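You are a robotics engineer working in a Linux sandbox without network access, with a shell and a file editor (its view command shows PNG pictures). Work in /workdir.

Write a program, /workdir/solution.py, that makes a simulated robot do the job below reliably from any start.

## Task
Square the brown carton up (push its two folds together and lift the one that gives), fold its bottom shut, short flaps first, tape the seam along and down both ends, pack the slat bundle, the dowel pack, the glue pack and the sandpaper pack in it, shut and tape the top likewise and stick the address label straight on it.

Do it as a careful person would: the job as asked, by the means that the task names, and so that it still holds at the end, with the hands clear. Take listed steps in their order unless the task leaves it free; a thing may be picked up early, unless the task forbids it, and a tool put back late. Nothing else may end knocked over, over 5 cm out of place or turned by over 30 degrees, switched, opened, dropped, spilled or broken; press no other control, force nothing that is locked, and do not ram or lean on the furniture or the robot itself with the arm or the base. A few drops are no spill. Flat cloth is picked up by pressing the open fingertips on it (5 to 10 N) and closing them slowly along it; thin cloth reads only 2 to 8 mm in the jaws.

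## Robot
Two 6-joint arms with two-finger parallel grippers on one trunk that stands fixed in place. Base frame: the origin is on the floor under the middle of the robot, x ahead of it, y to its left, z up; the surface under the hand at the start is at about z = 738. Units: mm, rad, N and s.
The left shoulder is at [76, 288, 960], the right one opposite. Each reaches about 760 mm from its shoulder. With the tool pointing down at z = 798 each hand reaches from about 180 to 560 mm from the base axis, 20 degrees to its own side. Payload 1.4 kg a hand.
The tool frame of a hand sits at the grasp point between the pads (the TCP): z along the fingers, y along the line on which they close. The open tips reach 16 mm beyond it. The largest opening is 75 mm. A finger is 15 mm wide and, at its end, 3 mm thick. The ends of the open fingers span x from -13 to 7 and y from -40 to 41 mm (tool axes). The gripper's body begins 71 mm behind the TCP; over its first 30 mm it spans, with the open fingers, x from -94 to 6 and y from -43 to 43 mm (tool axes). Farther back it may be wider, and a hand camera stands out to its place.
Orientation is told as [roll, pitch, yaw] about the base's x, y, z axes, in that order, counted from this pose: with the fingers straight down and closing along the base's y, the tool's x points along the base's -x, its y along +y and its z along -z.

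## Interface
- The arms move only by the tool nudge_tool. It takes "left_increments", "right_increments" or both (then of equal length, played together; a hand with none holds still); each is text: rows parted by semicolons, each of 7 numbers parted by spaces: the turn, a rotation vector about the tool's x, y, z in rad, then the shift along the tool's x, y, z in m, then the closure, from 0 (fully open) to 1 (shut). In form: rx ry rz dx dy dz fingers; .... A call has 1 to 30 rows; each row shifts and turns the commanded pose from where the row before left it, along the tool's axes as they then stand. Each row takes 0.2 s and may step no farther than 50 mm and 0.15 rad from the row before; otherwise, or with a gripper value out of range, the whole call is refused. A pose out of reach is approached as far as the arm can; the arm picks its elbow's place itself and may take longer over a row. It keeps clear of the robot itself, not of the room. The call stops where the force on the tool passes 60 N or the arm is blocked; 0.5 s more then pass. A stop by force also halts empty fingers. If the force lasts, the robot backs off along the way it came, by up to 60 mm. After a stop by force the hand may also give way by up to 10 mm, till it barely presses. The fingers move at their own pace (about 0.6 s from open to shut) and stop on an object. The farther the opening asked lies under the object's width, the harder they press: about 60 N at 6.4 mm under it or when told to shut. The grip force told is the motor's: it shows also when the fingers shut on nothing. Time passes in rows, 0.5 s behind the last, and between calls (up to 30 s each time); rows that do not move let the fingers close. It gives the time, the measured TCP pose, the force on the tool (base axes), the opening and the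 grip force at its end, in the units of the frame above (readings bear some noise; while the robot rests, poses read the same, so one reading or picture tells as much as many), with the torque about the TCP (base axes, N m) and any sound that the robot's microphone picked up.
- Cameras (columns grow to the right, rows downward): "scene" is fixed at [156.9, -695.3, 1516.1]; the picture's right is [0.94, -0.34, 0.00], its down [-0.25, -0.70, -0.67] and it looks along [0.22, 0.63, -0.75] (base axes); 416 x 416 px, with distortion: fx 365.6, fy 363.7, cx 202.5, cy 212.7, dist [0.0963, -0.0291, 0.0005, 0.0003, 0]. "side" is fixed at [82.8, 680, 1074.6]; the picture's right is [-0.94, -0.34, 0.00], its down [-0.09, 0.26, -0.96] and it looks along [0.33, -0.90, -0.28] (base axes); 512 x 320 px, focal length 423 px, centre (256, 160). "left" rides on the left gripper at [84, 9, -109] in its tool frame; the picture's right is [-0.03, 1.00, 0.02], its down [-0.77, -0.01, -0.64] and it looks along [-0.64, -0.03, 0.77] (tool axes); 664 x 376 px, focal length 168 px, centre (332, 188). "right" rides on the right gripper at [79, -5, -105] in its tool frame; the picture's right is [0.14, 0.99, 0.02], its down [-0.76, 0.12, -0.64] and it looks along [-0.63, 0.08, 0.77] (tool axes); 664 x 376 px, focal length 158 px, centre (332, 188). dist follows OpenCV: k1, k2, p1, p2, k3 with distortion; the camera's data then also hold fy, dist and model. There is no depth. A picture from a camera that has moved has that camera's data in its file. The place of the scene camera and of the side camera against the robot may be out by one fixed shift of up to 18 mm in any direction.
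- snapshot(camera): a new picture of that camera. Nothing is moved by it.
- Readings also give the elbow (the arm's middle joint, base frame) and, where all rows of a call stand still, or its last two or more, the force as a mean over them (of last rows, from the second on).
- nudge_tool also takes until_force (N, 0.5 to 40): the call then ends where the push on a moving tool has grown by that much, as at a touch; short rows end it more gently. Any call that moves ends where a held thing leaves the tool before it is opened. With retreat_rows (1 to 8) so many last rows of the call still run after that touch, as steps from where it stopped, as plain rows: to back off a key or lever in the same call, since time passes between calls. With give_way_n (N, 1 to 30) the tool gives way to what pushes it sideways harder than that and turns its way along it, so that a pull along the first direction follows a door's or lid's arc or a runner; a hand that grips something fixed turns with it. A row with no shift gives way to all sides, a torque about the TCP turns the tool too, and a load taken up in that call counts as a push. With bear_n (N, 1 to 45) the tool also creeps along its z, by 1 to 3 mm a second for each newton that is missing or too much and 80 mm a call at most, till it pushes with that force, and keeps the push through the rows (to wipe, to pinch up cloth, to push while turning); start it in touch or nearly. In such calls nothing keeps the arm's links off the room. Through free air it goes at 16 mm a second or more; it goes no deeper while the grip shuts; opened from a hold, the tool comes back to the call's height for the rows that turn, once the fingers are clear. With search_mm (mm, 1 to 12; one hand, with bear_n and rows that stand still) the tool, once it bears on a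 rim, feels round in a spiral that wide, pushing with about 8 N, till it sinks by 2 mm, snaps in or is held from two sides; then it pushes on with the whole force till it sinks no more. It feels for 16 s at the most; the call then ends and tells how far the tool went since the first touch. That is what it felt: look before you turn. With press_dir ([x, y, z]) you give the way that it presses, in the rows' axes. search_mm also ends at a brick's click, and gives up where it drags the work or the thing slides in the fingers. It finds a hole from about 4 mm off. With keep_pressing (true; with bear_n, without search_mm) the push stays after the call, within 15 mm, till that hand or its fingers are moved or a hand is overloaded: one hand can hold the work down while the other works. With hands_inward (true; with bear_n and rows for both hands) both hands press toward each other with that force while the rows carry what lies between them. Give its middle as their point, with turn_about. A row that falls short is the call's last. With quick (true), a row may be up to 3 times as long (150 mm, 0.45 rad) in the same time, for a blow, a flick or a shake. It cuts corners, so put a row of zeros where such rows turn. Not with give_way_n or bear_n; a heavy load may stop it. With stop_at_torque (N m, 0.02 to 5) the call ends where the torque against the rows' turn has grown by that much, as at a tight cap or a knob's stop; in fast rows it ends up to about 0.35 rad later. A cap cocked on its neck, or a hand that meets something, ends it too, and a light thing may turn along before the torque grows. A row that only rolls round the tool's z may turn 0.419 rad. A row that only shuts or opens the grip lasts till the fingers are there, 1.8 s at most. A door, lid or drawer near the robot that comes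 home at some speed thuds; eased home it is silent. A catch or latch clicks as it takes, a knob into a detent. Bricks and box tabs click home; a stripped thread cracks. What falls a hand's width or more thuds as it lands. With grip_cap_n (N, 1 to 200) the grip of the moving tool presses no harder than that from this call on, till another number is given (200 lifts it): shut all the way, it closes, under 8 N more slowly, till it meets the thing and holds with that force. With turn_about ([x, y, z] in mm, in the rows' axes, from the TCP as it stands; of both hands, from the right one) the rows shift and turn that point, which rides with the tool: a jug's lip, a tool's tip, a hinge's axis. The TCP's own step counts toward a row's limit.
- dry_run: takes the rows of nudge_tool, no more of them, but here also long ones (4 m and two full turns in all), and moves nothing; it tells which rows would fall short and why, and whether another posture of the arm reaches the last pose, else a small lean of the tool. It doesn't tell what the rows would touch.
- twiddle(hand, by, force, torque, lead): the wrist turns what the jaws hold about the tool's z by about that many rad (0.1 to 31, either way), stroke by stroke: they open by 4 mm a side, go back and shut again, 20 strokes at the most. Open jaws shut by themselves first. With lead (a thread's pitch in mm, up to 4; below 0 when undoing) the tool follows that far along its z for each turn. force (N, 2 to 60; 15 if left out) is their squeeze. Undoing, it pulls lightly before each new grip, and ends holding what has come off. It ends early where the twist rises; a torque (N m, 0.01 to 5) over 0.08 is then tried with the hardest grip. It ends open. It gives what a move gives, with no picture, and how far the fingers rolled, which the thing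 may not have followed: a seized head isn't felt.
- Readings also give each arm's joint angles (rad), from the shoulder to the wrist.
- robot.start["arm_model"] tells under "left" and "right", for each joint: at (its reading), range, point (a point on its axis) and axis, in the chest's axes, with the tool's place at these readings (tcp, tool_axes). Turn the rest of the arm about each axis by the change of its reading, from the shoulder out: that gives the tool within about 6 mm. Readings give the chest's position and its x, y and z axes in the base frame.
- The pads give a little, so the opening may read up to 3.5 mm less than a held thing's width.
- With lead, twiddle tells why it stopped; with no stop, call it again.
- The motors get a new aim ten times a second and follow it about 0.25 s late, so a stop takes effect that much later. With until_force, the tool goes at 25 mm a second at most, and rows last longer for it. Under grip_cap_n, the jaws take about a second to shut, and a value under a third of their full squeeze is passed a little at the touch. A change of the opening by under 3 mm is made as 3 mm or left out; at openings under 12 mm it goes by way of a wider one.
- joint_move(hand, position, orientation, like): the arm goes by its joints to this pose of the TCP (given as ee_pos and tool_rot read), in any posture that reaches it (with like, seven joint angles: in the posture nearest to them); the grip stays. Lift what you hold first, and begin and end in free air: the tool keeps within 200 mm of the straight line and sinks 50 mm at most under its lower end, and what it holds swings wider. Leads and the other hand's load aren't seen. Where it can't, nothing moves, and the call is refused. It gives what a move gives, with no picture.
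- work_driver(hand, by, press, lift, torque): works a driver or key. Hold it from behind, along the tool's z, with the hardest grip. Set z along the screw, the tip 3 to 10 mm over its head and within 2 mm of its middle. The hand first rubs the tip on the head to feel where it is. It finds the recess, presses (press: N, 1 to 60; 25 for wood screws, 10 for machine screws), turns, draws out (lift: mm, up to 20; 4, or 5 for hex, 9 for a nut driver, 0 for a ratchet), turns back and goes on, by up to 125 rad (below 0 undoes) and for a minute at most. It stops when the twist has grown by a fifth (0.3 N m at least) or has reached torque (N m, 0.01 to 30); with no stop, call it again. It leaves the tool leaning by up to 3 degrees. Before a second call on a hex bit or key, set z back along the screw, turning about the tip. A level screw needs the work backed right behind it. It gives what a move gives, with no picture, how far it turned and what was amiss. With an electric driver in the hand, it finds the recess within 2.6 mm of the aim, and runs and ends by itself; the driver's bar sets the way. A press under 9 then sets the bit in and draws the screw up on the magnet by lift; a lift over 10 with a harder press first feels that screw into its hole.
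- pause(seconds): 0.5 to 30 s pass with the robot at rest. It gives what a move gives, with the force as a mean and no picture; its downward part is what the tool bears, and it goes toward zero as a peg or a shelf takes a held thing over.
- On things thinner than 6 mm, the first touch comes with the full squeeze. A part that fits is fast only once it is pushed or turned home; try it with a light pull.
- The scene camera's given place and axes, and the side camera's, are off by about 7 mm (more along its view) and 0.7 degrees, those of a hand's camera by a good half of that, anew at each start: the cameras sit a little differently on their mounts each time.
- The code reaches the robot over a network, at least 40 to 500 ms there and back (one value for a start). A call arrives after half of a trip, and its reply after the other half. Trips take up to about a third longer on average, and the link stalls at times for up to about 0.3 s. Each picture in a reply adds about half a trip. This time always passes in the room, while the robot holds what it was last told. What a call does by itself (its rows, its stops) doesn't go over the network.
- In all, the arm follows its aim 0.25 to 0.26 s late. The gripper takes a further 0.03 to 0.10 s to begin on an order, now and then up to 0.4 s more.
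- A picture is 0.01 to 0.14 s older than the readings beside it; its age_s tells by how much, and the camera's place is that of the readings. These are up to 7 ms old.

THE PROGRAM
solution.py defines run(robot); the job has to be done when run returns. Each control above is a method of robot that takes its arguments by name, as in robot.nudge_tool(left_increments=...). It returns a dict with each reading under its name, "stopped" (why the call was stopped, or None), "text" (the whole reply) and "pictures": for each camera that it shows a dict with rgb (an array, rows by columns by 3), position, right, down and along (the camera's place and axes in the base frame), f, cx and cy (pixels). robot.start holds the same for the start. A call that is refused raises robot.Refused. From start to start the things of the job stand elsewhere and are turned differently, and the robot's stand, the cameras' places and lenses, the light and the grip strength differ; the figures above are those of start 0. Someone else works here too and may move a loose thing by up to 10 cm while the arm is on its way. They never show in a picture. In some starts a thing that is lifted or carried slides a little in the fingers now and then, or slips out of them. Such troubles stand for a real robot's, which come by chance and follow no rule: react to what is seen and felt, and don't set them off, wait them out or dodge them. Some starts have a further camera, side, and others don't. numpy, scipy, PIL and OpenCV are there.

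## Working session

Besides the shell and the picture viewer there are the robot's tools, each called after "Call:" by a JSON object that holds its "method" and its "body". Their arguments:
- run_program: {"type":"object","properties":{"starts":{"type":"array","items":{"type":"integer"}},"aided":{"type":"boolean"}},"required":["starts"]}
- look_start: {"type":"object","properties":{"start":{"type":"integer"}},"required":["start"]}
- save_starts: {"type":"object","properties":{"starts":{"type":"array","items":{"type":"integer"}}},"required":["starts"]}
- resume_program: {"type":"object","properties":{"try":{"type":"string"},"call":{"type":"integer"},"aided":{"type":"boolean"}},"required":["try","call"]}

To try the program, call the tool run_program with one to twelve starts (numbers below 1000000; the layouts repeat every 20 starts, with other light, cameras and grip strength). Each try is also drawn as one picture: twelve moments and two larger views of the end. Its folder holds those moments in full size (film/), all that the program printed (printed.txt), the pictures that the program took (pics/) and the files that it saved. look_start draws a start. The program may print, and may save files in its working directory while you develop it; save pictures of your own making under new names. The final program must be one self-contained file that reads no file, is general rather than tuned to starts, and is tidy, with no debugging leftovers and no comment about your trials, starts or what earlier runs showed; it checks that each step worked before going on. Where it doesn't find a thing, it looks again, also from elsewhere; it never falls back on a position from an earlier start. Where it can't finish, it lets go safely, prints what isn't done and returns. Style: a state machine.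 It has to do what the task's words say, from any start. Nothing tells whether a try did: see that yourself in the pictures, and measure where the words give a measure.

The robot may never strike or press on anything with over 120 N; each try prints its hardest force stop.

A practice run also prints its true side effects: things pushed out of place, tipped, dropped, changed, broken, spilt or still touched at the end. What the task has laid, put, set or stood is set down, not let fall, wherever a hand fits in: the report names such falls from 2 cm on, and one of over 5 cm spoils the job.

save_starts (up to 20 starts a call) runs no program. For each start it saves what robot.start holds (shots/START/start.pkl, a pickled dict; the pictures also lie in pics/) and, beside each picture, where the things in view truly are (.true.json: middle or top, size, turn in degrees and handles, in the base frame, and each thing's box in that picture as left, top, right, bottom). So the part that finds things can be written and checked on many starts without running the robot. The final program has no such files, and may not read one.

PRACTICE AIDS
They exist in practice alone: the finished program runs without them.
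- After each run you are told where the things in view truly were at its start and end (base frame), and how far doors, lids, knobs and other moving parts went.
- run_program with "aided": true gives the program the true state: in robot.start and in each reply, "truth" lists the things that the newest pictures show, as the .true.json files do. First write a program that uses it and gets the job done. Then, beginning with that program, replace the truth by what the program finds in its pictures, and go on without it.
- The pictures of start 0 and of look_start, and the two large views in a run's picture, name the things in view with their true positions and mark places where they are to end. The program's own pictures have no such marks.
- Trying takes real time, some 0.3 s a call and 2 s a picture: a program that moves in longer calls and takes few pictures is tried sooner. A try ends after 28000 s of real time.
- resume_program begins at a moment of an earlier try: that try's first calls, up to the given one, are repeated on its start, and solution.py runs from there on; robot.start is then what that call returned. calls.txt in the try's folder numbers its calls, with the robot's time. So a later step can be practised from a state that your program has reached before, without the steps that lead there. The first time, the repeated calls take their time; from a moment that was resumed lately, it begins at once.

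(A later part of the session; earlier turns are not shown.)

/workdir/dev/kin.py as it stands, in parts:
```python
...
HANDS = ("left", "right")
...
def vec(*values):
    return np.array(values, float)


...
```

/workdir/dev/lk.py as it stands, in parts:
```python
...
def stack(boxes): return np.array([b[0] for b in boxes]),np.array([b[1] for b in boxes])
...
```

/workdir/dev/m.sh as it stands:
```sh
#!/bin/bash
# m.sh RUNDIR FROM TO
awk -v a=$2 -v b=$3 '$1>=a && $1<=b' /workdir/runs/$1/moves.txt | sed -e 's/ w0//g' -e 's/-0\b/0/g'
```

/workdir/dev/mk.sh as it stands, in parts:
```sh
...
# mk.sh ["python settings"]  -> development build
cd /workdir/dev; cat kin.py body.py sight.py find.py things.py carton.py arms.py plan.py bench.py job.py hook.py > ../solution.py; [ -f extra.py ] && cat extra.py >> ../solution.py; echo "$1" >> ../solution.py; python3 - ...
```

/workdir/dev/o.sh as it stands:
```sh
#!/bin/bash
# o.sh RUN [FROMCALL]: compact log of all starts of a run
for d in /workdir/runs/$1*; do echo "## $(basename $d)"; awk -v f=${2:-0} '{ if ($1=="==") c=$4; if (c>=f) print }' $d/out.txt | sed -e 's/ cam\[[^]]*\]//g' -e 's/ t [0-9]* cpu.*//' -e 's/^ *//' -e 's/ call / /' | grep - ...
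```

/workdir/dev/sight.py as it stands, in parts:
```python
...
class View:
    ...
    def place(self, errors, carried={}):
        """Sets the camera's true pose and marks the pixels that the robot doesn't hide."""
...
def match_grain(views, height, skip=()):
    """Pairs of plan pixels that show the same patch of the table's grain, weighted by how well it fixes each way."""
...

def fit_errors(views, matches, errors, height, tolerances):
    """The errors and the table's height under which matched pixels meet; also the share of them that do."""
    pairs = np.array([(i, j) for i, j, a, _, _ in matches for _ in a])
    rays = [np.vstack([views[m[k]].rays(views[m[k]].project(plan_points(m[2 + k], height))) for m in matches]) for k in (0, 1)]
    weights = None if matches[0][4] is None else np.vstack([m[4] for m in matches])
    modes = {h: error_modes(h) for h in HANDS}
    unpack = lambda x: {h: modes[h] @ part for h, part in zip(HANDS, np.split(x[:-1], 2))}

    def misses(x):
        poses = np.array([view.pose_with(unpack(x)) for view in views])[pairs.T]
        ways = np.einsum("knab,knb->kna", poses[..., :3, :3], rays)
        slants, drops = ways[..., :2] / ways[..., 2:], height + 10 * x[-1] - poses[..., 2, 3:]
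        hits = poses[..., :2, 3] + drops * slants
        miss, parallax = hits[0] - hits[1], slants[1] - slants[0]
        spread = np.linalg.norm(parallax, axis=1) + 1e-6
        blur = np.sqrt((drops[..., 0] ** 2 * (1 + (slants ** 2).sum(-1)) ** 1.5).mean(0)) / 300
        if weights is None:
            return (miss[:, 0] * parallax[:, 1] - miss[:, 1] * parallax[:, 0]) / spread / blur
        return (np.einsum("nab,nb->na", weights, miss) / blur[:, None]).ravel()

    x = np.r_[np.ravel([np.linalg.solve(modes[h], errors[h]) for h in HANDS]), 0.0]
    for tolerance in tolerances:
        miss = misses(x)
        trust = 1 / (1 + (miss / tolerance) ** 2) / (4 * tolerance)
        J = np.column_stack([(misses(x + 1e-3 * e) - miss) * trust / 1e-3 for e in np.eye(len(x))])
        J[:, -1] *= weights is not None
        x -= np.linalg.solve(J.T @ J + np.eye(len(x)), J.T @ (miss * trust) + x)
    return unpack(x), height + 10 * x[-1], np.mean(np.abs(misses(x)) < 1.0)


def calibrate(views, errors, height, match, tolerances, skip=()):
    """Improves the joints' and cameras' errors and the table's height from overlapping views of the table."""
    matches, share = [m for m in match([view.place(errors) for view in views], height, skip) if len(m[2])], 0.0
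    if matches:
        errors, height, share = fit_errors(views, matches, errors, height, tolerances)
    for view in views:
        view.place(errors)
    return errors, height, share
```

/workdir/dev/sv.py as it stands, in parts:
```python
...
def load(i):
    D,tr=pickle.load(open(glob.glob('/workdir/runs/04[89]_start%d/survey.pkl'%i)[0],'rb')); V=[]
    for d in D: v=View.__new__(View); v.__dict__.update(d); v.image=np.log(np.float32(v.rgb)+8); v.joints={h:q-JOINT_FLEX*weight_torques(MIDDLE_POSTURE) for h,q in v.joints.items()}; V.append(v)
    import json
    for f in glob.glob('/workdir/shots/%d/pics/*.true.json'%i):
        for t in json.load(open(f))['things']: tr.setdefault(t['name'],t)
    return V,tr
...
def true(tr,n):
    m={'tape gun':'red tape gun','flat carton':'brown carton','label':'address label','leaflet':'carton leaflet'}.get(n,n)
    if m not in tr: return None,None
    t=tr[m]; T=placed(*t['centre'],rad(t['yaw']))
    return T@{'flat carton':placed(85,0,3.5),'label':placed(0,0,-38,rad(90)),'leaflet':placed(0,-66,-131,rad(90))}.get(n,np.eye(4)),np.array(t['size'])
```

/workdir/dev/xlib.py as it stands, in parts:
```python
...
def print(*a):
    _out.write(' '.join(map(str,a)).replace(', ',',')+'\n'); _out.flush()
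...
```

Call:
{"method": "run_program", "body": {"starts": [21,22,4], "aided": true}}

```text
start 21: the program ran to its end; ended at 576 s after 302 calls; force stops 0; side effects: none; picture: runs/057_start21/film.png
truly, at the start (base frame, mm): brown carton middle [365.0, 106.0, 750.0], turned -54.0 degrees; slat bundle middle [406.0, 437.0, 760.0], turned -125.0 degrees; brown carton inside top [329.0, 80.0, 836.0], turned -54.0 degrees; dowel pack middle [254.0, 376.0, 764.0], turned 35.0 degrees; glue pack middle [581.0, 242.0, 765.0], turned -59.0 degrees; sandpaper pack middle [598.0, 100.0, 760.0], turned 136.0 degrees; address label middle [758.0, -226.0, 823.0], turned -83.0 degrees; brown carton front bottom flap middle [289.0, 51.0, 750.0], turned to 0.0 degrees (shut 90.0, open 0.0); brown carton left bottom flap middle [272.0, 81.0, 757.0], turned to 0.0 degrees (shut 90.0, open 0.0); brown carton back bottom flap middle [390.0, -86.0, 760.0], turned to 0.0 degrees (shut 90.0, open 0.0); brown carton left wall middle [344.0, 135.0, 757.0], turned to 2.0 degrees (shut 90.0, open 0.0); brown carton right bottom flap middle [413.0, -112.0, 753.0], turned to -0.0 degrees (shut 90.0, open 0.0); brown carton back wall middle [465.0, -31.0, 760.0], turned to 178.0 degrees (shut 90.0, open 0.0); brown carton right wall middle [486.0, -59.0, 753.0], turned to 2.0 degrees (shut 90.0, open 0.0); brown carton left top flap middle [417.0, 188.0, 757.0], turned to 0.0 degrees (shut 90.0, open 0.0); brown carton front top flap middle [441.0, 162.0, 750.0], turned to 0.0 degrees (shut 90.0, open 0.0)
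truly, at the end (base frame, mm): brown carton middle [219.0, -76.0, 879.0], turned -64.0 degrees; slat bundle middle [427.0, 426.0, 760.0], turned 180.0 degrees; brown carton inside top [295.0, -39.0, 926.0], turned -64.0 degrees; dowel pack middle [254.0, 376.0, 764.0], turned 35.0 degrees; glue pack middle [553.0, 326.0, 765.0], turned 87.0 degrees; sandpaper pack middle [428.0, 526.0, 760.0], turned -180.0 degrees; address label middle [758.0, -226.0, 823.0], turned -83.0 degrees; brown carton front bottom flap middle [247.0, -62.0, 956.0], turned to 53.5 degrees (shut 90.0, open 0.0); brown carton left bottom flap middle [262.0, 30.0, 922.0], turned to 97.7 degrees (shut 90.0, open 0.0); brown carton left wall middle [246.0, 69.0, 881.0], turned to 88.4 degrees (shut 90.0, open 0.0); brown carton right bottom flap middle [332.0, -112.0, 926.0], turned to 94.5 degrees (shut 90.0, open 0.0); brown carton back bottom flap middle [344.0, -21.0, 961.0], turned to 52.4 degrees (shut 90.0, open 0.0); brown carton right wall middle [351.0, -151.0, 883.0], turned to 88.4 degrees (shut 90.0, open 0.0); brown carton back wall middle [377.0, -6.0, 885.0], turned to 91.6 degrees (shut 90.0, open 0.0); brown carton left top flap middle [249.0, 70.0, 791.0], turned to -0.1 degrees (shut 90.0, open 0.0); brown carton front top flap middle [223.0, -75.0, 785.0], turned to 1.3 degrees (shut 90.0, open 0.0)
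truly, parts that move: brown carton front bottom flap turns from 90 (shut) to 0 (open) degrees: 0 at the start, -6 to 90.5 on the way, 53.5 at the end; brown carton left bottom flap turns from 90 (shut) to 0 (open) degrees: 0 at the start, -0.4 to 161.7 on the way, 97.7 at the end; brown carton back bottom flap turns from 90 (shut) to 0 (open) degrees: 0 at the start, -19.3 to 89.6 on the way, 52.4 at the end; brown carton left wall turns from 90 (shut) to 0 (open) degrees: 2 at the start, 2 to 135 on the way, 88.4 at the end; brown carton right bottom flap turns from 90 (shut) to 0 (open) degrees: -0 at the start, -0 to 156.6 on the way, 94.5 at the end; brown carton back wall turns from 90 (shut) to 0 (open) degrees: 178 at the start, 45 to 178 on the way, 91.6 at the end; brown carton right wall turns from 90 (shut) to 0 (open) degrees: 2 at the start, 2 to 135 on the way, 88.4 at the end; brown carton left top flap turns from 90 (shut) to 0 (open) degrees: 0 at the start, -0.1 to 2.7 on the way, -0.1 at the end

start 22: the program ran to its end; ended at 554 s after 305 calls; force stops 0; side effects: none; picture: runs/057_start22/film.png
truly, at the start (base frame, mm): brown carton middle [310.0, -5.0, 750.0], turned -101.0 degrees; slat bundle middle [300.0, 189.0, 760.0], turned 173.0 degrees; brown carton inside top [267.0, 4.0, 837.0], turned -101.0 degrees; dowel pack middle [563.0, 44.0, 764.0], turned 70.0 degrees; glue pack middle [467.0, 284.0, 765.0], turned -17.0 degrees; sandpaper pack middle [375.0, 353.0, 760.0], turned -146.0 degrees; address label middle [450.0, -384.0, 824.0], turned -101.0 degrees; brown carton back wall middle [278.0, -172.0, 760.0], turned to 178.0 degrees (shut 90.0, open 0.0); brown carton back top flap middle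 [370.0, -190.0, 760.0], turned to 0.0 degrees (shut 90.0, open 0.0); brown carton front top flap middle [402.0, -23.0, 750.0], turned to 0.0 degrees (shut 90.0, open 0.0); brown carton left wall middle [317.0, 29.0, 757.0], turned to 2.0 degrees (shut 90.0, open 0.0); brown carton left top flap middle [405.0, 12.0, 757.0], turned to 0.0 degrees (shut 90.0, open 0.0); brown carton back bottom flap middle [185.0, -154.0, 760.0], turned to 0.0 degrees (shut 90.0, open 0.0); brown carton front bottom flap middle [218.0, 13.0, 750.0], turned to 0.0 degrees (shut 90.0, open 0.0); brown carton left bottom flap middle [229.0, 47.0, 757.0], turned to 0.0 degrees (shut 90.0, open 0.0); label feeder middle [475.0, -389.0, 786.0], turned -101.0 degrees
truly, at the end (base frame, mm): brown carton middle [269.0, -30.0, 885.0], turned -70.0 degrees; slat bundle middle [353.0, 474.0, 760.0], turned 180.0 degrees; brown carton inside top [350.0, 0.0, 929.0], turned -70.0 degrees; dowel pack middle [535.0, -271.0, 764.0], turned -30.0 degrees; glue pack middle [574.0, 301.0, 765.0], turned 60.0 degrees; sandpaper pack middle [525.0, 397.0, 760.0], turned -90.0 degrees; address label middle [450.0, -384.0, 824.0], turned -101.0 degrees; brown carton front bottom flap middle [301.0, -18.0, 961.0], turned to 53.3 degrees (shut 90.0, open 0.0); brown carton right bottom flap middle [379.0, -77.0, 929.0], turned to 93.7 degrees (shut 90.0, open 0.0); brown carton left bottom flap middle [323.0, 71.0, 921.0], turned to 103.8 degrees (shut 90.0, open 0.0); brown carton left wall middle [310.0, 111.0, 885.0], turned to 87.7 degrees (shut 90.0, open 0.0); brown carton right wall middle [393.0, -118.0, 885.0], turned to 87.7 degrees (shut 90.0, open 0.0); brown carton back bottom flap middle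 [402.0, 11.0, 962.0], turned to 52.8 degrees (shut 90.0, open 0.0); brown carton back wall middle [434.0, 23.0, 885.0], turned to 92.3 degrees (shut 90.0, open 0.0); brown carton front top flap middle [270.0, -29.0, 791.0], turned to 2.0 degrees (shut 90.0, open 0.0); brown carton right top flap middle [392.0, -118.0, 795.0], turned to -0.1 degrees (shut 90.0, open 0.0)
truly, parts that move: brown carton back wall turns from 90 (shut) to 0 (open) degrees: 178 at the start, 45 to 178 on the way, 92.3 at the end; brown carton back top flap turns from 90 (shut) to 0 (open) degrees: 0 at the start, 0 to 2.1 on the way, 0.1 at the end; brown carton front top flap turns from 90 (shut) to 0 (open) degrees: 0 at the start, 0 to 2.6 on the way, 2 at the end; brown carton left wall turns from 90 (shut) to 0 (open) degrees: 2 at the start, 2 to 135 on the way, 87.7 at the end; brown carton left top flap turns from 90 (shut) to 0 (open) degrees: 0 at the start, -1.4 to 3.6 on the way, -1.3 at the end; brown carton back bottom flap turns from 90 (shut) to 0 (open) degrees: 0 at the start, -19.8 to 90.3 on the way, 52.8 at the end; brown carton front bottom flap turns from 90 (shut) to 0 (open) degrees: 0 at the start, -4.5 to 90.6 on the way, 53.3 at the end; brown carton left bottom flap turns from 90 (shut) to 0 (open) degrees: 0 at the start, 0 to 170.1 on the way, 103.8 at the end

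start 4: the program ran to its end; ended at 751 s after 419 calls; force stops 0; side effects: none; picture: runs/057_start4/film.png
truly, at the start (base frame, mm): brown carton middle [367.0, -70.0, 739.0], turned -79.0 degrees; slat bundle middle [436.0, 150.0, 749.0], turned -8.0 degrees; brown carton inside top [323.0, -79.0, 826.0], turned -79.0 degrees; dowel pack middle [448.0, 250.0, 754.0], turned 157.0 degrees; glue pack middle [655.0, 96.0, 756.0], turned -94.0 degrees; sandpaper pack middle [361.0, 300.0, 750.0], turned -104.0 degrees; address label middle [582.0, -407.0, 813.0], turned -95.0 degrees; brown carton front bottom flap middle [275.0, -89.0, 739.0], turned to 0.0 degrees (shut 90.0, open 0.0); brown carton left bottom flap middle [272.0, -53.0, 746.0], turned to 0.0 degrees (shut 90.0, open 0.0); brown carton left wall middle [360.0, -36.0, 746.0], turned to 2.0 degrees (shut 90.0, open 0.0); brown carton back bottom flap middle [308.0, -255.0, 749.0], turned to 0.0 degrees (shut 90.0, open 0.0); brown carton back wall middle [400.0, -237.0, 749.0], turned to 178.0 degrees (shut 90.0, open 0.0); brown carton left top flap middle [448.0, -18.0, 746.0], turned to 0.0 degrees (shut 90.0, open 0.0); brown carton front top flap middle [459.0, -52.0, 739.0], turned to 0.0 degrees (shut 90.0, open 0.0); brown carton back top flap middle [492.0, -219.0, 749.0], turned to 0.0 degrees (shut 90.0, open 0.0); brown carton right top flap middle [495.0, -254.0, 742.0], turned to -0.0 degrees (shut 90.0, open 0.0)
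truly, at the end (base frame, mm): brown carton middle [288.0, -70.0, 874.0], turned -62.0 degrees; slat bundle middle [453.0, 374.0, 749.0], turned -30.0 degrees; brown carton inside top [364.0, -29.0, 919.0], turned -62.0 degrees; dowel pack middle [563.0, 410.0, 754.0], turned 121.0 degrees; glue pack middle [573.0, 226.0, 756.0], turned -59.0 degrees; sandpaper pack middle [450.0, 475.0, 750.0], turned 150.0 degrees; address label middle [582.0, -407.0, 813.0], turned -95.0 degrees; brown carton front bottom flap middle [318.0, -54.0, 951.0], turned to 53.1 degrees (shut 90.0, open 0.0); brown carton right bottom flap middle [403.0, -100.0, 923.0], turned to 87.7 degrees (shut 90.0, open 0.0); brown carton left bottom flap middle [327.0, 39.0, 914.0], turned to 99.1 degrees (shut 90.0, open 0.0); brown carton back bottom flap middle [415.0, -5.0, 955.0], turned to 45.2 degrees (shut 90.0, open 0.0); brown carton right wall middle [423.0, -138.0, 874.0], turned to 89.1 degrees (shut 90.0, open 0.0); brown carton left wall middle [308.0, 77.0, 874.0], turned to 89.1 degrees (shut 90.0, open 0.0); brown carton back wall middle [442.0, 9.0, 874.0], turned to 90.9 degrees (shut 90.0, open 0.0); brown carton front top flap middle [289.0, -69.0, 780.0], turned to 1.7 degrees (shut 90.0, open 0.0); brown carton right top flap middle [422.0, -138.0, 784.0], turned to -0.0 degrees (shut 90.0, open 0.0)
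truly, parts that move: brown carton front bottom flap turns from 90 (shut) to 0 (open) degrees: 0 at the start, -3.4 to 90.3 on the way, 53.1 at the end; brown carton left bottom flap turns from 90 (shut) to 0 (open) degrees: 0 at the start, -1.2 to 165.1 on the way, 99.1 at the end; brown carton left wall turns from 90 (shut) to 0 (open) degrees: 2 at the start, 2 to 135 on the way, 89.1 at the end; brown carton back bottom flap turns from 90 (shut) to 0 (open) degrees: 0 at the start, -20.2 to 78 on the way, 45.2 at the end; brown carton back wall turns from 90 (shut) to 0 (open) degrees: 178 at the start, 45 to 178 on the way, 90.9 at the end; brown carton left top flap turns from 90 (shut) to 0 (open) degrees: 0 at the start, 0 to 1.3 on the way, 1.2 at the end; brown carton front top flap turns from 90 (shut) to 0 (open) degrees: 0 at the start, -5.1 to 3.4 on the way, 1.7 at the end; brown carton back top flap turns from 90 (shut) to 0 (open) degrees: 0 at the start, -1.4 to 1.3 on the way, -0.4 at the end
```

```bash
cd /workdir; sed -i "s/| cut -c1-170/| grep -v -e 'plan move the.*[ek] [0-9]' -e 'see .* True .* d[0-9] ' -e ' glance C' | sed -e 's|-0\\\\b|0|g' | cut -c1-170/" dev/o.sh; dev/o.sh 057
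```

```text
## 057_start21
== survey 0
found tape 2/0.33 labe 3/0.47 dowe 3/0.35 sand 4/0.42 slat 6/0.29 glue 4/0.28 floor err -6.1
== choose_places 32
floor 742.4 C(411 40 y-53 p90 s88|0 0 0 0) flat(400 40 y-90) work(370 0 y-65)
59 see glue  1 True (587 232 y119) d11 err [6 -10 -2] fit 0.22/0.28
== lay_out 68
68 plan push it along 29 l az0 tilt0 r az72 tilt10
82 inspect C(400 42 y-91 p90 s88|0 0 0 0) [1, 0] 
== square 82
112 inspect C(396 74 y-91 p90 s38|0 0 0 0) [3] 
127 inspect C(396 123 y-92 p90 s-2|0 0 0 0) [3] 
== square 127
== stand_up 127
128 plan move the carton 16 l az-35 tilt66
143 inspect C(369 38 y-69 p0 s23|0 -4 0 1) [] 
== stand_up 143
143 plan move the carton 30 l az-71 tilt30
156 inspect C(369 20 y-65 p0 s12|0 -4 0 -1) [] 
== stand_up 156
== fold_short 156
157 plan crease a flap 26 r az12 tilt45
peek 167 C(370 23 y-66 p0 s12|48 -10 0 -1)  [385 193 330] [403 -47 231]
174 inspect C(371 25 y-67 p0 s11|25 -7 0 -1) [] 
== stand_up 174
175 plan move the carton 30 l az-65 tilt30
188 inspect C(370 3 y-65 p0 s10|25 -7 0 -1) [] 
== stand_up 188
== fold_short 188
189 plan crease a flap 17 r az15 tilt45
peek 199 C(368 4 y-65 p0 s8|25 -7 46 -6)  [380 236 222] [362 81 232]
206 inspect C(363 -13 y-71 p0 s6|25 -7 20 -1) [] 
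== stand_up 206
207 plan move the carton 30 l az-69 tilt30
221 inspect C(368 -2 y-66 p0 s6|25 -7 20 -1) [] 
== stand_up 221
== fold_short 221
221 plan fold the flaps 13 l az-72 tilt10 r az36 tilt20
peek 231 C(371 -5 y-66 p0 s2|156 -7 162 -2)  [333 88 155] [412 -94 150]
237 inspect C(367 -4 y-67 p0 s2|100 -7 101 -1) [] 
== stand_up 237
== fold_short 237
== fold_long 237
237 plan crease a flap 26 l az-67 tilt75
peek 247 C(366 -3 y-68 p0 s2|95 -7 98 76)  [312 71 207] [380 -160 271]
254 inspect C(370 -2 y-67 p0 s2|95 -7 98 41) [] 
== fold_long 254
254 plan crease a flap 26 l az-74 tilt45
peek 264 C(369 -4 y-67 p0 s2|95 49 98 41)  [374 93 231] [378 -163 271]
271 inspect C(369 -5 y-67 p0 s2|95 26 98 41) [] 
== fold_long 271
271 plan fold the flaps 27 l az-86 tilt60 r az29 tilt60
peek 281 C(303 -33 y-63 p0 s2|95 26 98 90)  [389 12 155] [337 -16 181]
287 inspect C(300 -38 y-64 p0 s2|94 26 98 53) [] 
== fold_long 287
287 plan fold the flaps 27 l az-98 tilt50 r az14 tilt60
peek 296 C(299 -42 y-64 p0 s2|94 90 98 90)  [336 -28 198] [278 -48 198]
302 inspect C(298 -41 y-64 p0 s2|94 52 98 54) [] 
== fold_long 302
== ready_gun 302
STOP ready_gun
## 057_start22
== survey 0
found tape 3/0.23 labe 1/0.46 dowe 3/0.47 sand 1/0.50 slat 2/0.34 glue 2/0.43 floor err -1.5
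== choose_places 32
floor 747.0 C(290 -94 y-101 p90 s88|0 0 0 0) flat(380 60 y-85) work(370 0 y-65)
== lay_out 80
80 plan push it along 29 l az0 tilt0 r az144 tilt10
95 inspect C(378 60 y-84 p90 s88|0 0 0 0) [3, 1] 
== square 95
TROUBLE 107 square the right fingers have slipped off the fold 29 ['open_folds', 'raise_to']
peek 108 C(377 63 y-84 p90 s88|0 0 0 0)  [359 268 3] [388 -101 83]
114 inspect C(377 62 y-84 p90 s88|0 0 0 0) [] 
== square 114
144 inspect C(373 87 y-83 p90 s42|0 0 0 0) [] 
159 inspect C(371 107 y-82 p90 s1|0 0 0 0) [3] 
== square 159
== stand_up 159
159 plan move the carton 30 l az-25 tilt66
174 inspect C(398 68 y-73 p0 s16|1 -4 0 1) [] 
== stand_up 174
174 plan move the carton 30 l az-74 tilt30
187 inspect C(373 10 y-65 p0 s12|1 -4 0 -1) [] 
== stand_up 187
== fold_short 187
188 plan crease a flap 26 r az12 tilt45
peek 198 C(373 11 y-65 p0 s12|46 -10 0 -1)  [388 184 331] [408 -55 230]
205 inspect C(373 11 y-65 p0 s12|24 -7 0 -1) [] 
== stand_up 205
== fold_short 205
207 plan crease a flap 20 r az13 tilt45
peek 217 C(366 10 y-69 p0 s7|24 -7 48 -4)  [384 246 224] [368 84 229]
224 inspect C(365 10 y-70 p0 s7|24 -7 25 -2) [] 
== stand_up 224
== fold_short 224
224 plan fold the flaps 16 l az0 tilt20 r az36 tilt20
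peek 235 C(368 5 y-70 p0 s2|117 -7 165 -1)  [331 101 151] [398 -66 167]
241 inspect C(367 6 y-70 p0 s2|70 -7 100 1) [] 
== stand_up 241
== fold_short 241
241 plan fold the flaps 13 l az0 tilt20 r az72 tilt10
peek 249 C(367 6 y-70 p0 s2|155 -7 170 1)  [326 103 147] [403 -85 146]
255 inspect C(368 6 y-70 p0 s2|94 -7 104 1) [] 
== stand_up 255
== fold_short 255
== fold_long 255
255 plan crease a flap 19 l az-70 tilt75
peek 265 C(368 5 y-70 p0 s2|94 -7 104 75)  [319 83 207] [379 -153 273]
272 inspect C(369 7 y-70 p0 s2|94 -7 104 41) [] 
== fold_long 272
272 plan crease a flap 26 l az-77 tilt45
peek 282 C(370 5 y-69 p0 s2|94 48 104 41)  [376 102 231] [379 -153 273]
289 inspect C(369 4 y-70 p0 s2|94 25 104 41) [] 
== fold_long 289
289 plan fold the flaps 27 l az-86 tilt60 r az14 tilt60
peek 299 C(351 -3 y-70 p0 s2|94 90 104 91)  [392 10 193] [344 -2 197]
305 inspect C(351 -3 y-70 p0 s2|94 53 104 53) [] 
== fold_long 305
== ready_gun 305
STOP ready_gun
## 057_start4
== survey 0
found tape 3/0.33 labe 3/0.63 dowe 1/0.42 sand 1/0.41 slat 1/0.41 glue 4/0.33 floor err -3.1
== choose_places 32
floor 734.4 C(382 -155 y-78 p90 s88|0 0 0 0) flat(380 0 y-90) work(370 0 y-65)
== lay_out 68
68 plan push it along 29 l az0 tilt0 r az0 tilt0
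82 inspect C(382 4 y-90 p90 s88|0 0 0 0) [3, 2] 
82 plan push it along 29 l az-19 tilt40
92 see glue  2 True (558 210 y86) d13 err [1 2 1] fit 0.38/0.33
96 see glue  1 True (569 210 y85) d12 err [12 2 0] fit 0.52/0.33
105 plan push it along 31 l az0 tilt20
116 see glue  2 True (539 226 y121) d20 err [1 1 -1] fit 0.37/0.33
129 plan push it along 31 l az0 tilt20
139 see dowel 2 True (534 420 y149) d16 err [-2 3 1] fit 0.35/0.42
154 see dowel 1 True (547 417 y148) d16 err [10 -2 0] fit 0.27/0.42
163 see dowel 1 True (572 413 y121) d15 err [9 3 0] fit 0.44/0.42
== square 163
195 inspect C(383 33 y-88 p90 s41|0 0 0 0) [3] 
210 inspect C(378 88 y-89 p90 s-3|0 0 0 0) [3] 
== square 210
== stand_up 210
210 plan move the carton 28 l az-32 tilt66
225 inspect C(358 36 y-68 p0 s22|1 -4 0 1) [] 
== stand_up 225
225 plan move the carton 30 l az-70 tilt30
238 inspect C(368 16 y-66 p0 s11|1 -4 0 1) [] 
== stand_up 238
== fold_short 238
239 plan crease a flap 26 r az12 tilt45
peek 249 C(369 20 y-67 p0 s10|49 -9 0 1)  [385 190 329] [400 -53 231]
256 inspect C(369 21 y-67 p0 s10|26 -7 0 1) [] 
== stand_up 256
257 plan move the carton 30 l az-68 tilt30
270 inspect C(371 4 y-65 p0 s8|26 -7 0 0) [] 
== stand_up 270
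== fold_short 270
271 plan crease a flap 23 r az17 tilt45
peek 281 C(371 7 y-65 p0 s6|26 -7 46 -3)  [412 243 225] [367 87 230]
288 inspect C(373 1 y-66 p0 s6|26 -7 24 -2) [] 
== stand_up 288
== fold_short 288
288 plan fold the flaps 13 l az-72 tilt10 r az36 tilt20
peek 299 C(392 -32 y-63 p0 s3|122 -7 46 -1)  [315 119 144] [430 -101 168]
305 inspect C(410 -69 y-60 p0 s0|73 -7 26 1) [] 
== stand_up 305
306 plan move the carton 30 l az-62 tilt30
319 inspect C(373 -8 y-65 p0 s4|73 -7 26 1) [] 
== stand_up 319
== fold_short 319
319 plan fold the flaps 17 l az0 tilt20 r az72 tilt10
peek 328 C(399 -35 y-67 p0 s-3|124 -7 42 0)  [354 75 192] [420 -98 156]
334 inspect C(399 -52 y-62 p0 s-1|75 -7 26 0) [] 
== stand_up 334
335 plan move the carton 30 l az-63 tilt30
348 inspect C(373 -10 y-65 p0 s4|75 -7 26 0) [] 
== stand_up 348
== fold_short 348
348 plan fold the flaps 16 l az0 tilt10 r az72 tilt10
peek 357 C(381 -25 y-65 p0 s1|136 -7 164 2)  [338 67 157] [414 -101 154]
363 inspect C(378 -16 y-64 p0 s1|83 -7 99 2) [] 
== stand_up 363
== fold_short 363
== fold_long 363
363 plan crease a flap 26 l az-65 tilt75 r az102 tilt49
peek 378 C(380 -19 y-65 p0 s2|88 -7 99 76)  [319 56 206] [373 50 314]
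385 inspect C(386 -16 y-64 p0 s2|84 -7 99 42) [] 
== fold_long 385
385 plan crease a flap 27 l az-71 tilt45
peek 395 C(395 -17 y-63 p0 s0|87 48 99 38)  [390 82 232] [459 -96 248]
402 inspect C(389 -21 y-64 p0 s0|86 25 99 38) [] 
== fold_long 402
402 plan fold the flaps 27 l az-86 tilt60 r az29 tilt60
peek 413 C(369 -31 y-62 p0 s2|90 78 99 90)  [418 -10 203] [371 -29 204]
419 inspect C(365 -30 y-62 p0 s1|88 45 99 53) [] 
== fold_long 419
== ready_gun 419
STOP ready_gun
```

```bash
cd /workdir/dev; ./m.sh 057_start22 100 107; ./m.sh 057_start22 119 127; cat > c4.py <<'E'
from sv import *
from multiprocessing import Pool
cv2.setNumThreads(1)
C=pickle.load(open('cal.pkl','rb'))
src=open('sight.py').read(); src=src[src.index('def fit_errors'):src.index('def calibrate')]
src=src.replace('def fit_errors','def fit2').replace('np.split(x[:-1], 2)','np.split(x[:30], 2)').replace('for h in HANDS]), 0.0]','for h in HANDS]), np.zeros(8), 0.0]; hd=np.array([v.hand=="right" for v in views])[pairs.T]*1')
src=src.replace('poses[..., :3, :3], rays)','poses[..., :3, :3], np.array(rays)*np.stack([1+0*hd,1+0*hd,1+SF*x[30+hd]+SK*x[32+hd]*(np.array(rays)[...,:2]**2).sum(-1)],-1))').replace('< 1.0)','< 1.0), x[30:34]*(SF,SF,SK,SK)*100')
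exec(src)
def f(i):
    global SF,SK
    V,tr=load(i); e,z=C[i]; V=[v.place(e) for v in V]; T,_=true(tr,'flat carton'); zt=tr['slat bundle']['centre'][2]-11.5
    M=[m for m in match_grain(V,z,[(T,vec(205,136,5))]) if len(m[2])]; o=[]
    for SF,SK in ((1e-5,1e-6),(.02,1e-6),(.02,.005)):
        e2,z2,s,x=fit2(V,M,e,z,(1,.5,.5,.5)); o+=[z2-zt,s*100]+list(x[:0 if SF<.01 else 2 if SK<.001 else 4])
    return o
R=np.array(Pool(2).map(f,range(0,20,2),1)); np.set_printoptions(precision=2); print(R); print(R.mean(0)); print(R.std(0))
E
python3 c4.py
```

```text
100 l [355 286 4] e[0 1 13] F[-2 4 5] | r [409 -163 3] e[7 2 12] F[-2 0 5]
101 l [354 287 4] e[0 1 2] F[0 1 0] | r [407 -162 4] e[5 2 3] F[1 0 0]
102 l [360 267 4] e[2 10 2] F[0 7 2] | r [401 -142 9] e[2 -6 -3] F[1 -2 0]
103 l [359 267 3] e[2 10 2] F[-1 7 3] | r [401 -142 9] e[5 -14 -8] F[1 -4 -1]
104 l [359 267 3] e[2 10 2] F[0 8 4] | r [400 -141 28] e[7 -20 -15] F[1 -5 -1]
105 l [359 268 3] e[2 12 1] F[-1 9 6] | r [399 -139 29] e[11 -31 -22] F[2 -10 -1]
106 l [359 268 3] e[2 12 1] F[0 7 3] | r [383 -96 57] e[0 -1 -3] F[1 0 -1]
107 l [359 268 3] e[2 11 1] F[0 6 4] | r [388 -101 83] e[-1 1 -1] F[1 0 -2]
119 l [353 286 4] e[-1 -1 13] F[-1 1 4] | r [402 -162 1] e[1 0 10] F[1 -4 4]
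120 l [353 286 3] e[-1 -1 2] F[1 0 1] | r [401 -162 1] e[0 0 2] F[0 -1 0]
121 l [358 269 3] e[1 10 2] F[-1 5 4] | r [399 -139 8] e[1 -6 -1] F[-1 -3 1]
122 l [358 269 3] e[1 10 2] F[0 8 4] | r [399 -140 8] e[6 -15 -8] F[0 -4 0]
123 l [358 269 4] e[1 10 2] F[-1 8 5] | r [400 -138 27] e[8 -20 -15] F[0 -6 1]
124 l [358 270 4] e[1 11 2] F[-1 10 6] | r [398 -136 29] e[11 -30 -21] F[1 -10 0]
125 l [359 274 3] e[2 16 1] F[-1 10 8] | r [397 -130 35] e[15 -36 -24] F[3 -13 1]
126 l [361 280 3] e[4 22 2] F[-1 11 7] | r [397 -121 44] e[20 -41 -24] F[1 -16 2]
127 l [362 286 3] e[5 28 1] F[-2 14 9] | r [395 -111 55] e[24 -45 -21] F[3 -18 3]
[[-4.31 86.77 -4.13 89.16 -1.34  0.27 -3.96 90.74 -1.56  0.3  -0.26 -0.18]
 [-4.13 92.95 -3.82 91.39 -0.65 -0.35 -3.8  91.67 -0.53 -0.46 -0.19 -0.23]
 [-0.93 84.81 -0.63 85.03  0.   -0.68 -0.73 84.43  0.04 -0.66  0.11 -0.16]
 [ 0.64 88.12  0.28 88.16  1.02  0.57  0.18 88.37  0.99  0.52 -0.03 -0.17]
 [-3.39 87.69 -3.1  89.   -1.04  0.64 -2.86 90.41 -1.03  0.75 -0.08 -0.23]
 [-5.11 89.63 -5.12 90.43  0.32 -0.84 -4.91 90.    0.15 -0.82 -0.14  0.05]
 [-2.83 81.74 -2.77 82.55 -0.06 -0.37 -2.49 82.28  0.1  -0.42  0.16 -0.09]
 [-2.5  91.02 -2.16 90.65  1.06 -1.26 -2.22 90.74  1.07 -1.47  0.   -0.24]
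 [-6.69 90.43 -6.77 90.38  0.37  0.03 -7.11 90.43  0.42 -0.15  0.05 -0.3 ]
 [-2.35 95.86 -2.37 95.47  1.15 -0.11 -2.41 96.11  1.16 -0.35 -0.07 -0.21]]
[-3.16 88.9  -3.06 89.22  0.08 -0.21 -3.03 89.52  0.08 -0.28 -0.04 -0.18]
[1.98 3.83 1.95 3.35 0.83 0.58 1.96 3.64 0.86 0.63 0.12 0.09]
```

```bash
cd /workdir; wc dev/*.py | tail -60
```

```text
   122    685   6050 dev/arms.py
   365   2529  20744 dev/bench.py
   111    859   5868 dev/body.py
    16     84   1580 dev/c1.py
     9     54    872 dev/c2.py
    16     78   1191 dev/c3.py
    16     88   1191 dev/c4.py
    57    321   2405 dev/carton.py
     3     18    288 dev/cmd.py
    16     71   1092 dev/dbg.py
    25    120   2499 dev/design.py
    11     43    525 dev/ed.py
    17     91   1476 dev/f1.py
    14     59   1354 dev/f2.py
    39    176   2627 dev/fake.py
   117    864   6666 dev/find.py
    12     27   1032 dev/gun.py
   142    697  10046 dev/hook.py
   558   3680  32468 dev/job.py
   162    833   5601 dev/kin.py
    23    125   1459 dev/lay.py
    22     83   1608 dev/lk.py
    12     48    922 dev/m1.py
     7     30    440 dev/m2.py
    72    518   4106 dev/plan.py
    24    130   1415 dev/sheet.py
   175   1221   9994 dev/sight.py
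    35    121   2271 dev/sv.py
    87    676   4914 dev/things.py
    20    122   1561 dev/top.py
    33    103   1967 dev/viz.py
    16    121   1186 dev/x1.py
    33    167   2317 dev/x_flip1.py
    37    211   2839 dev/x_flip2.py
   232   1027  14109 dev/xlib.py
  2656  16080 156683 total
```

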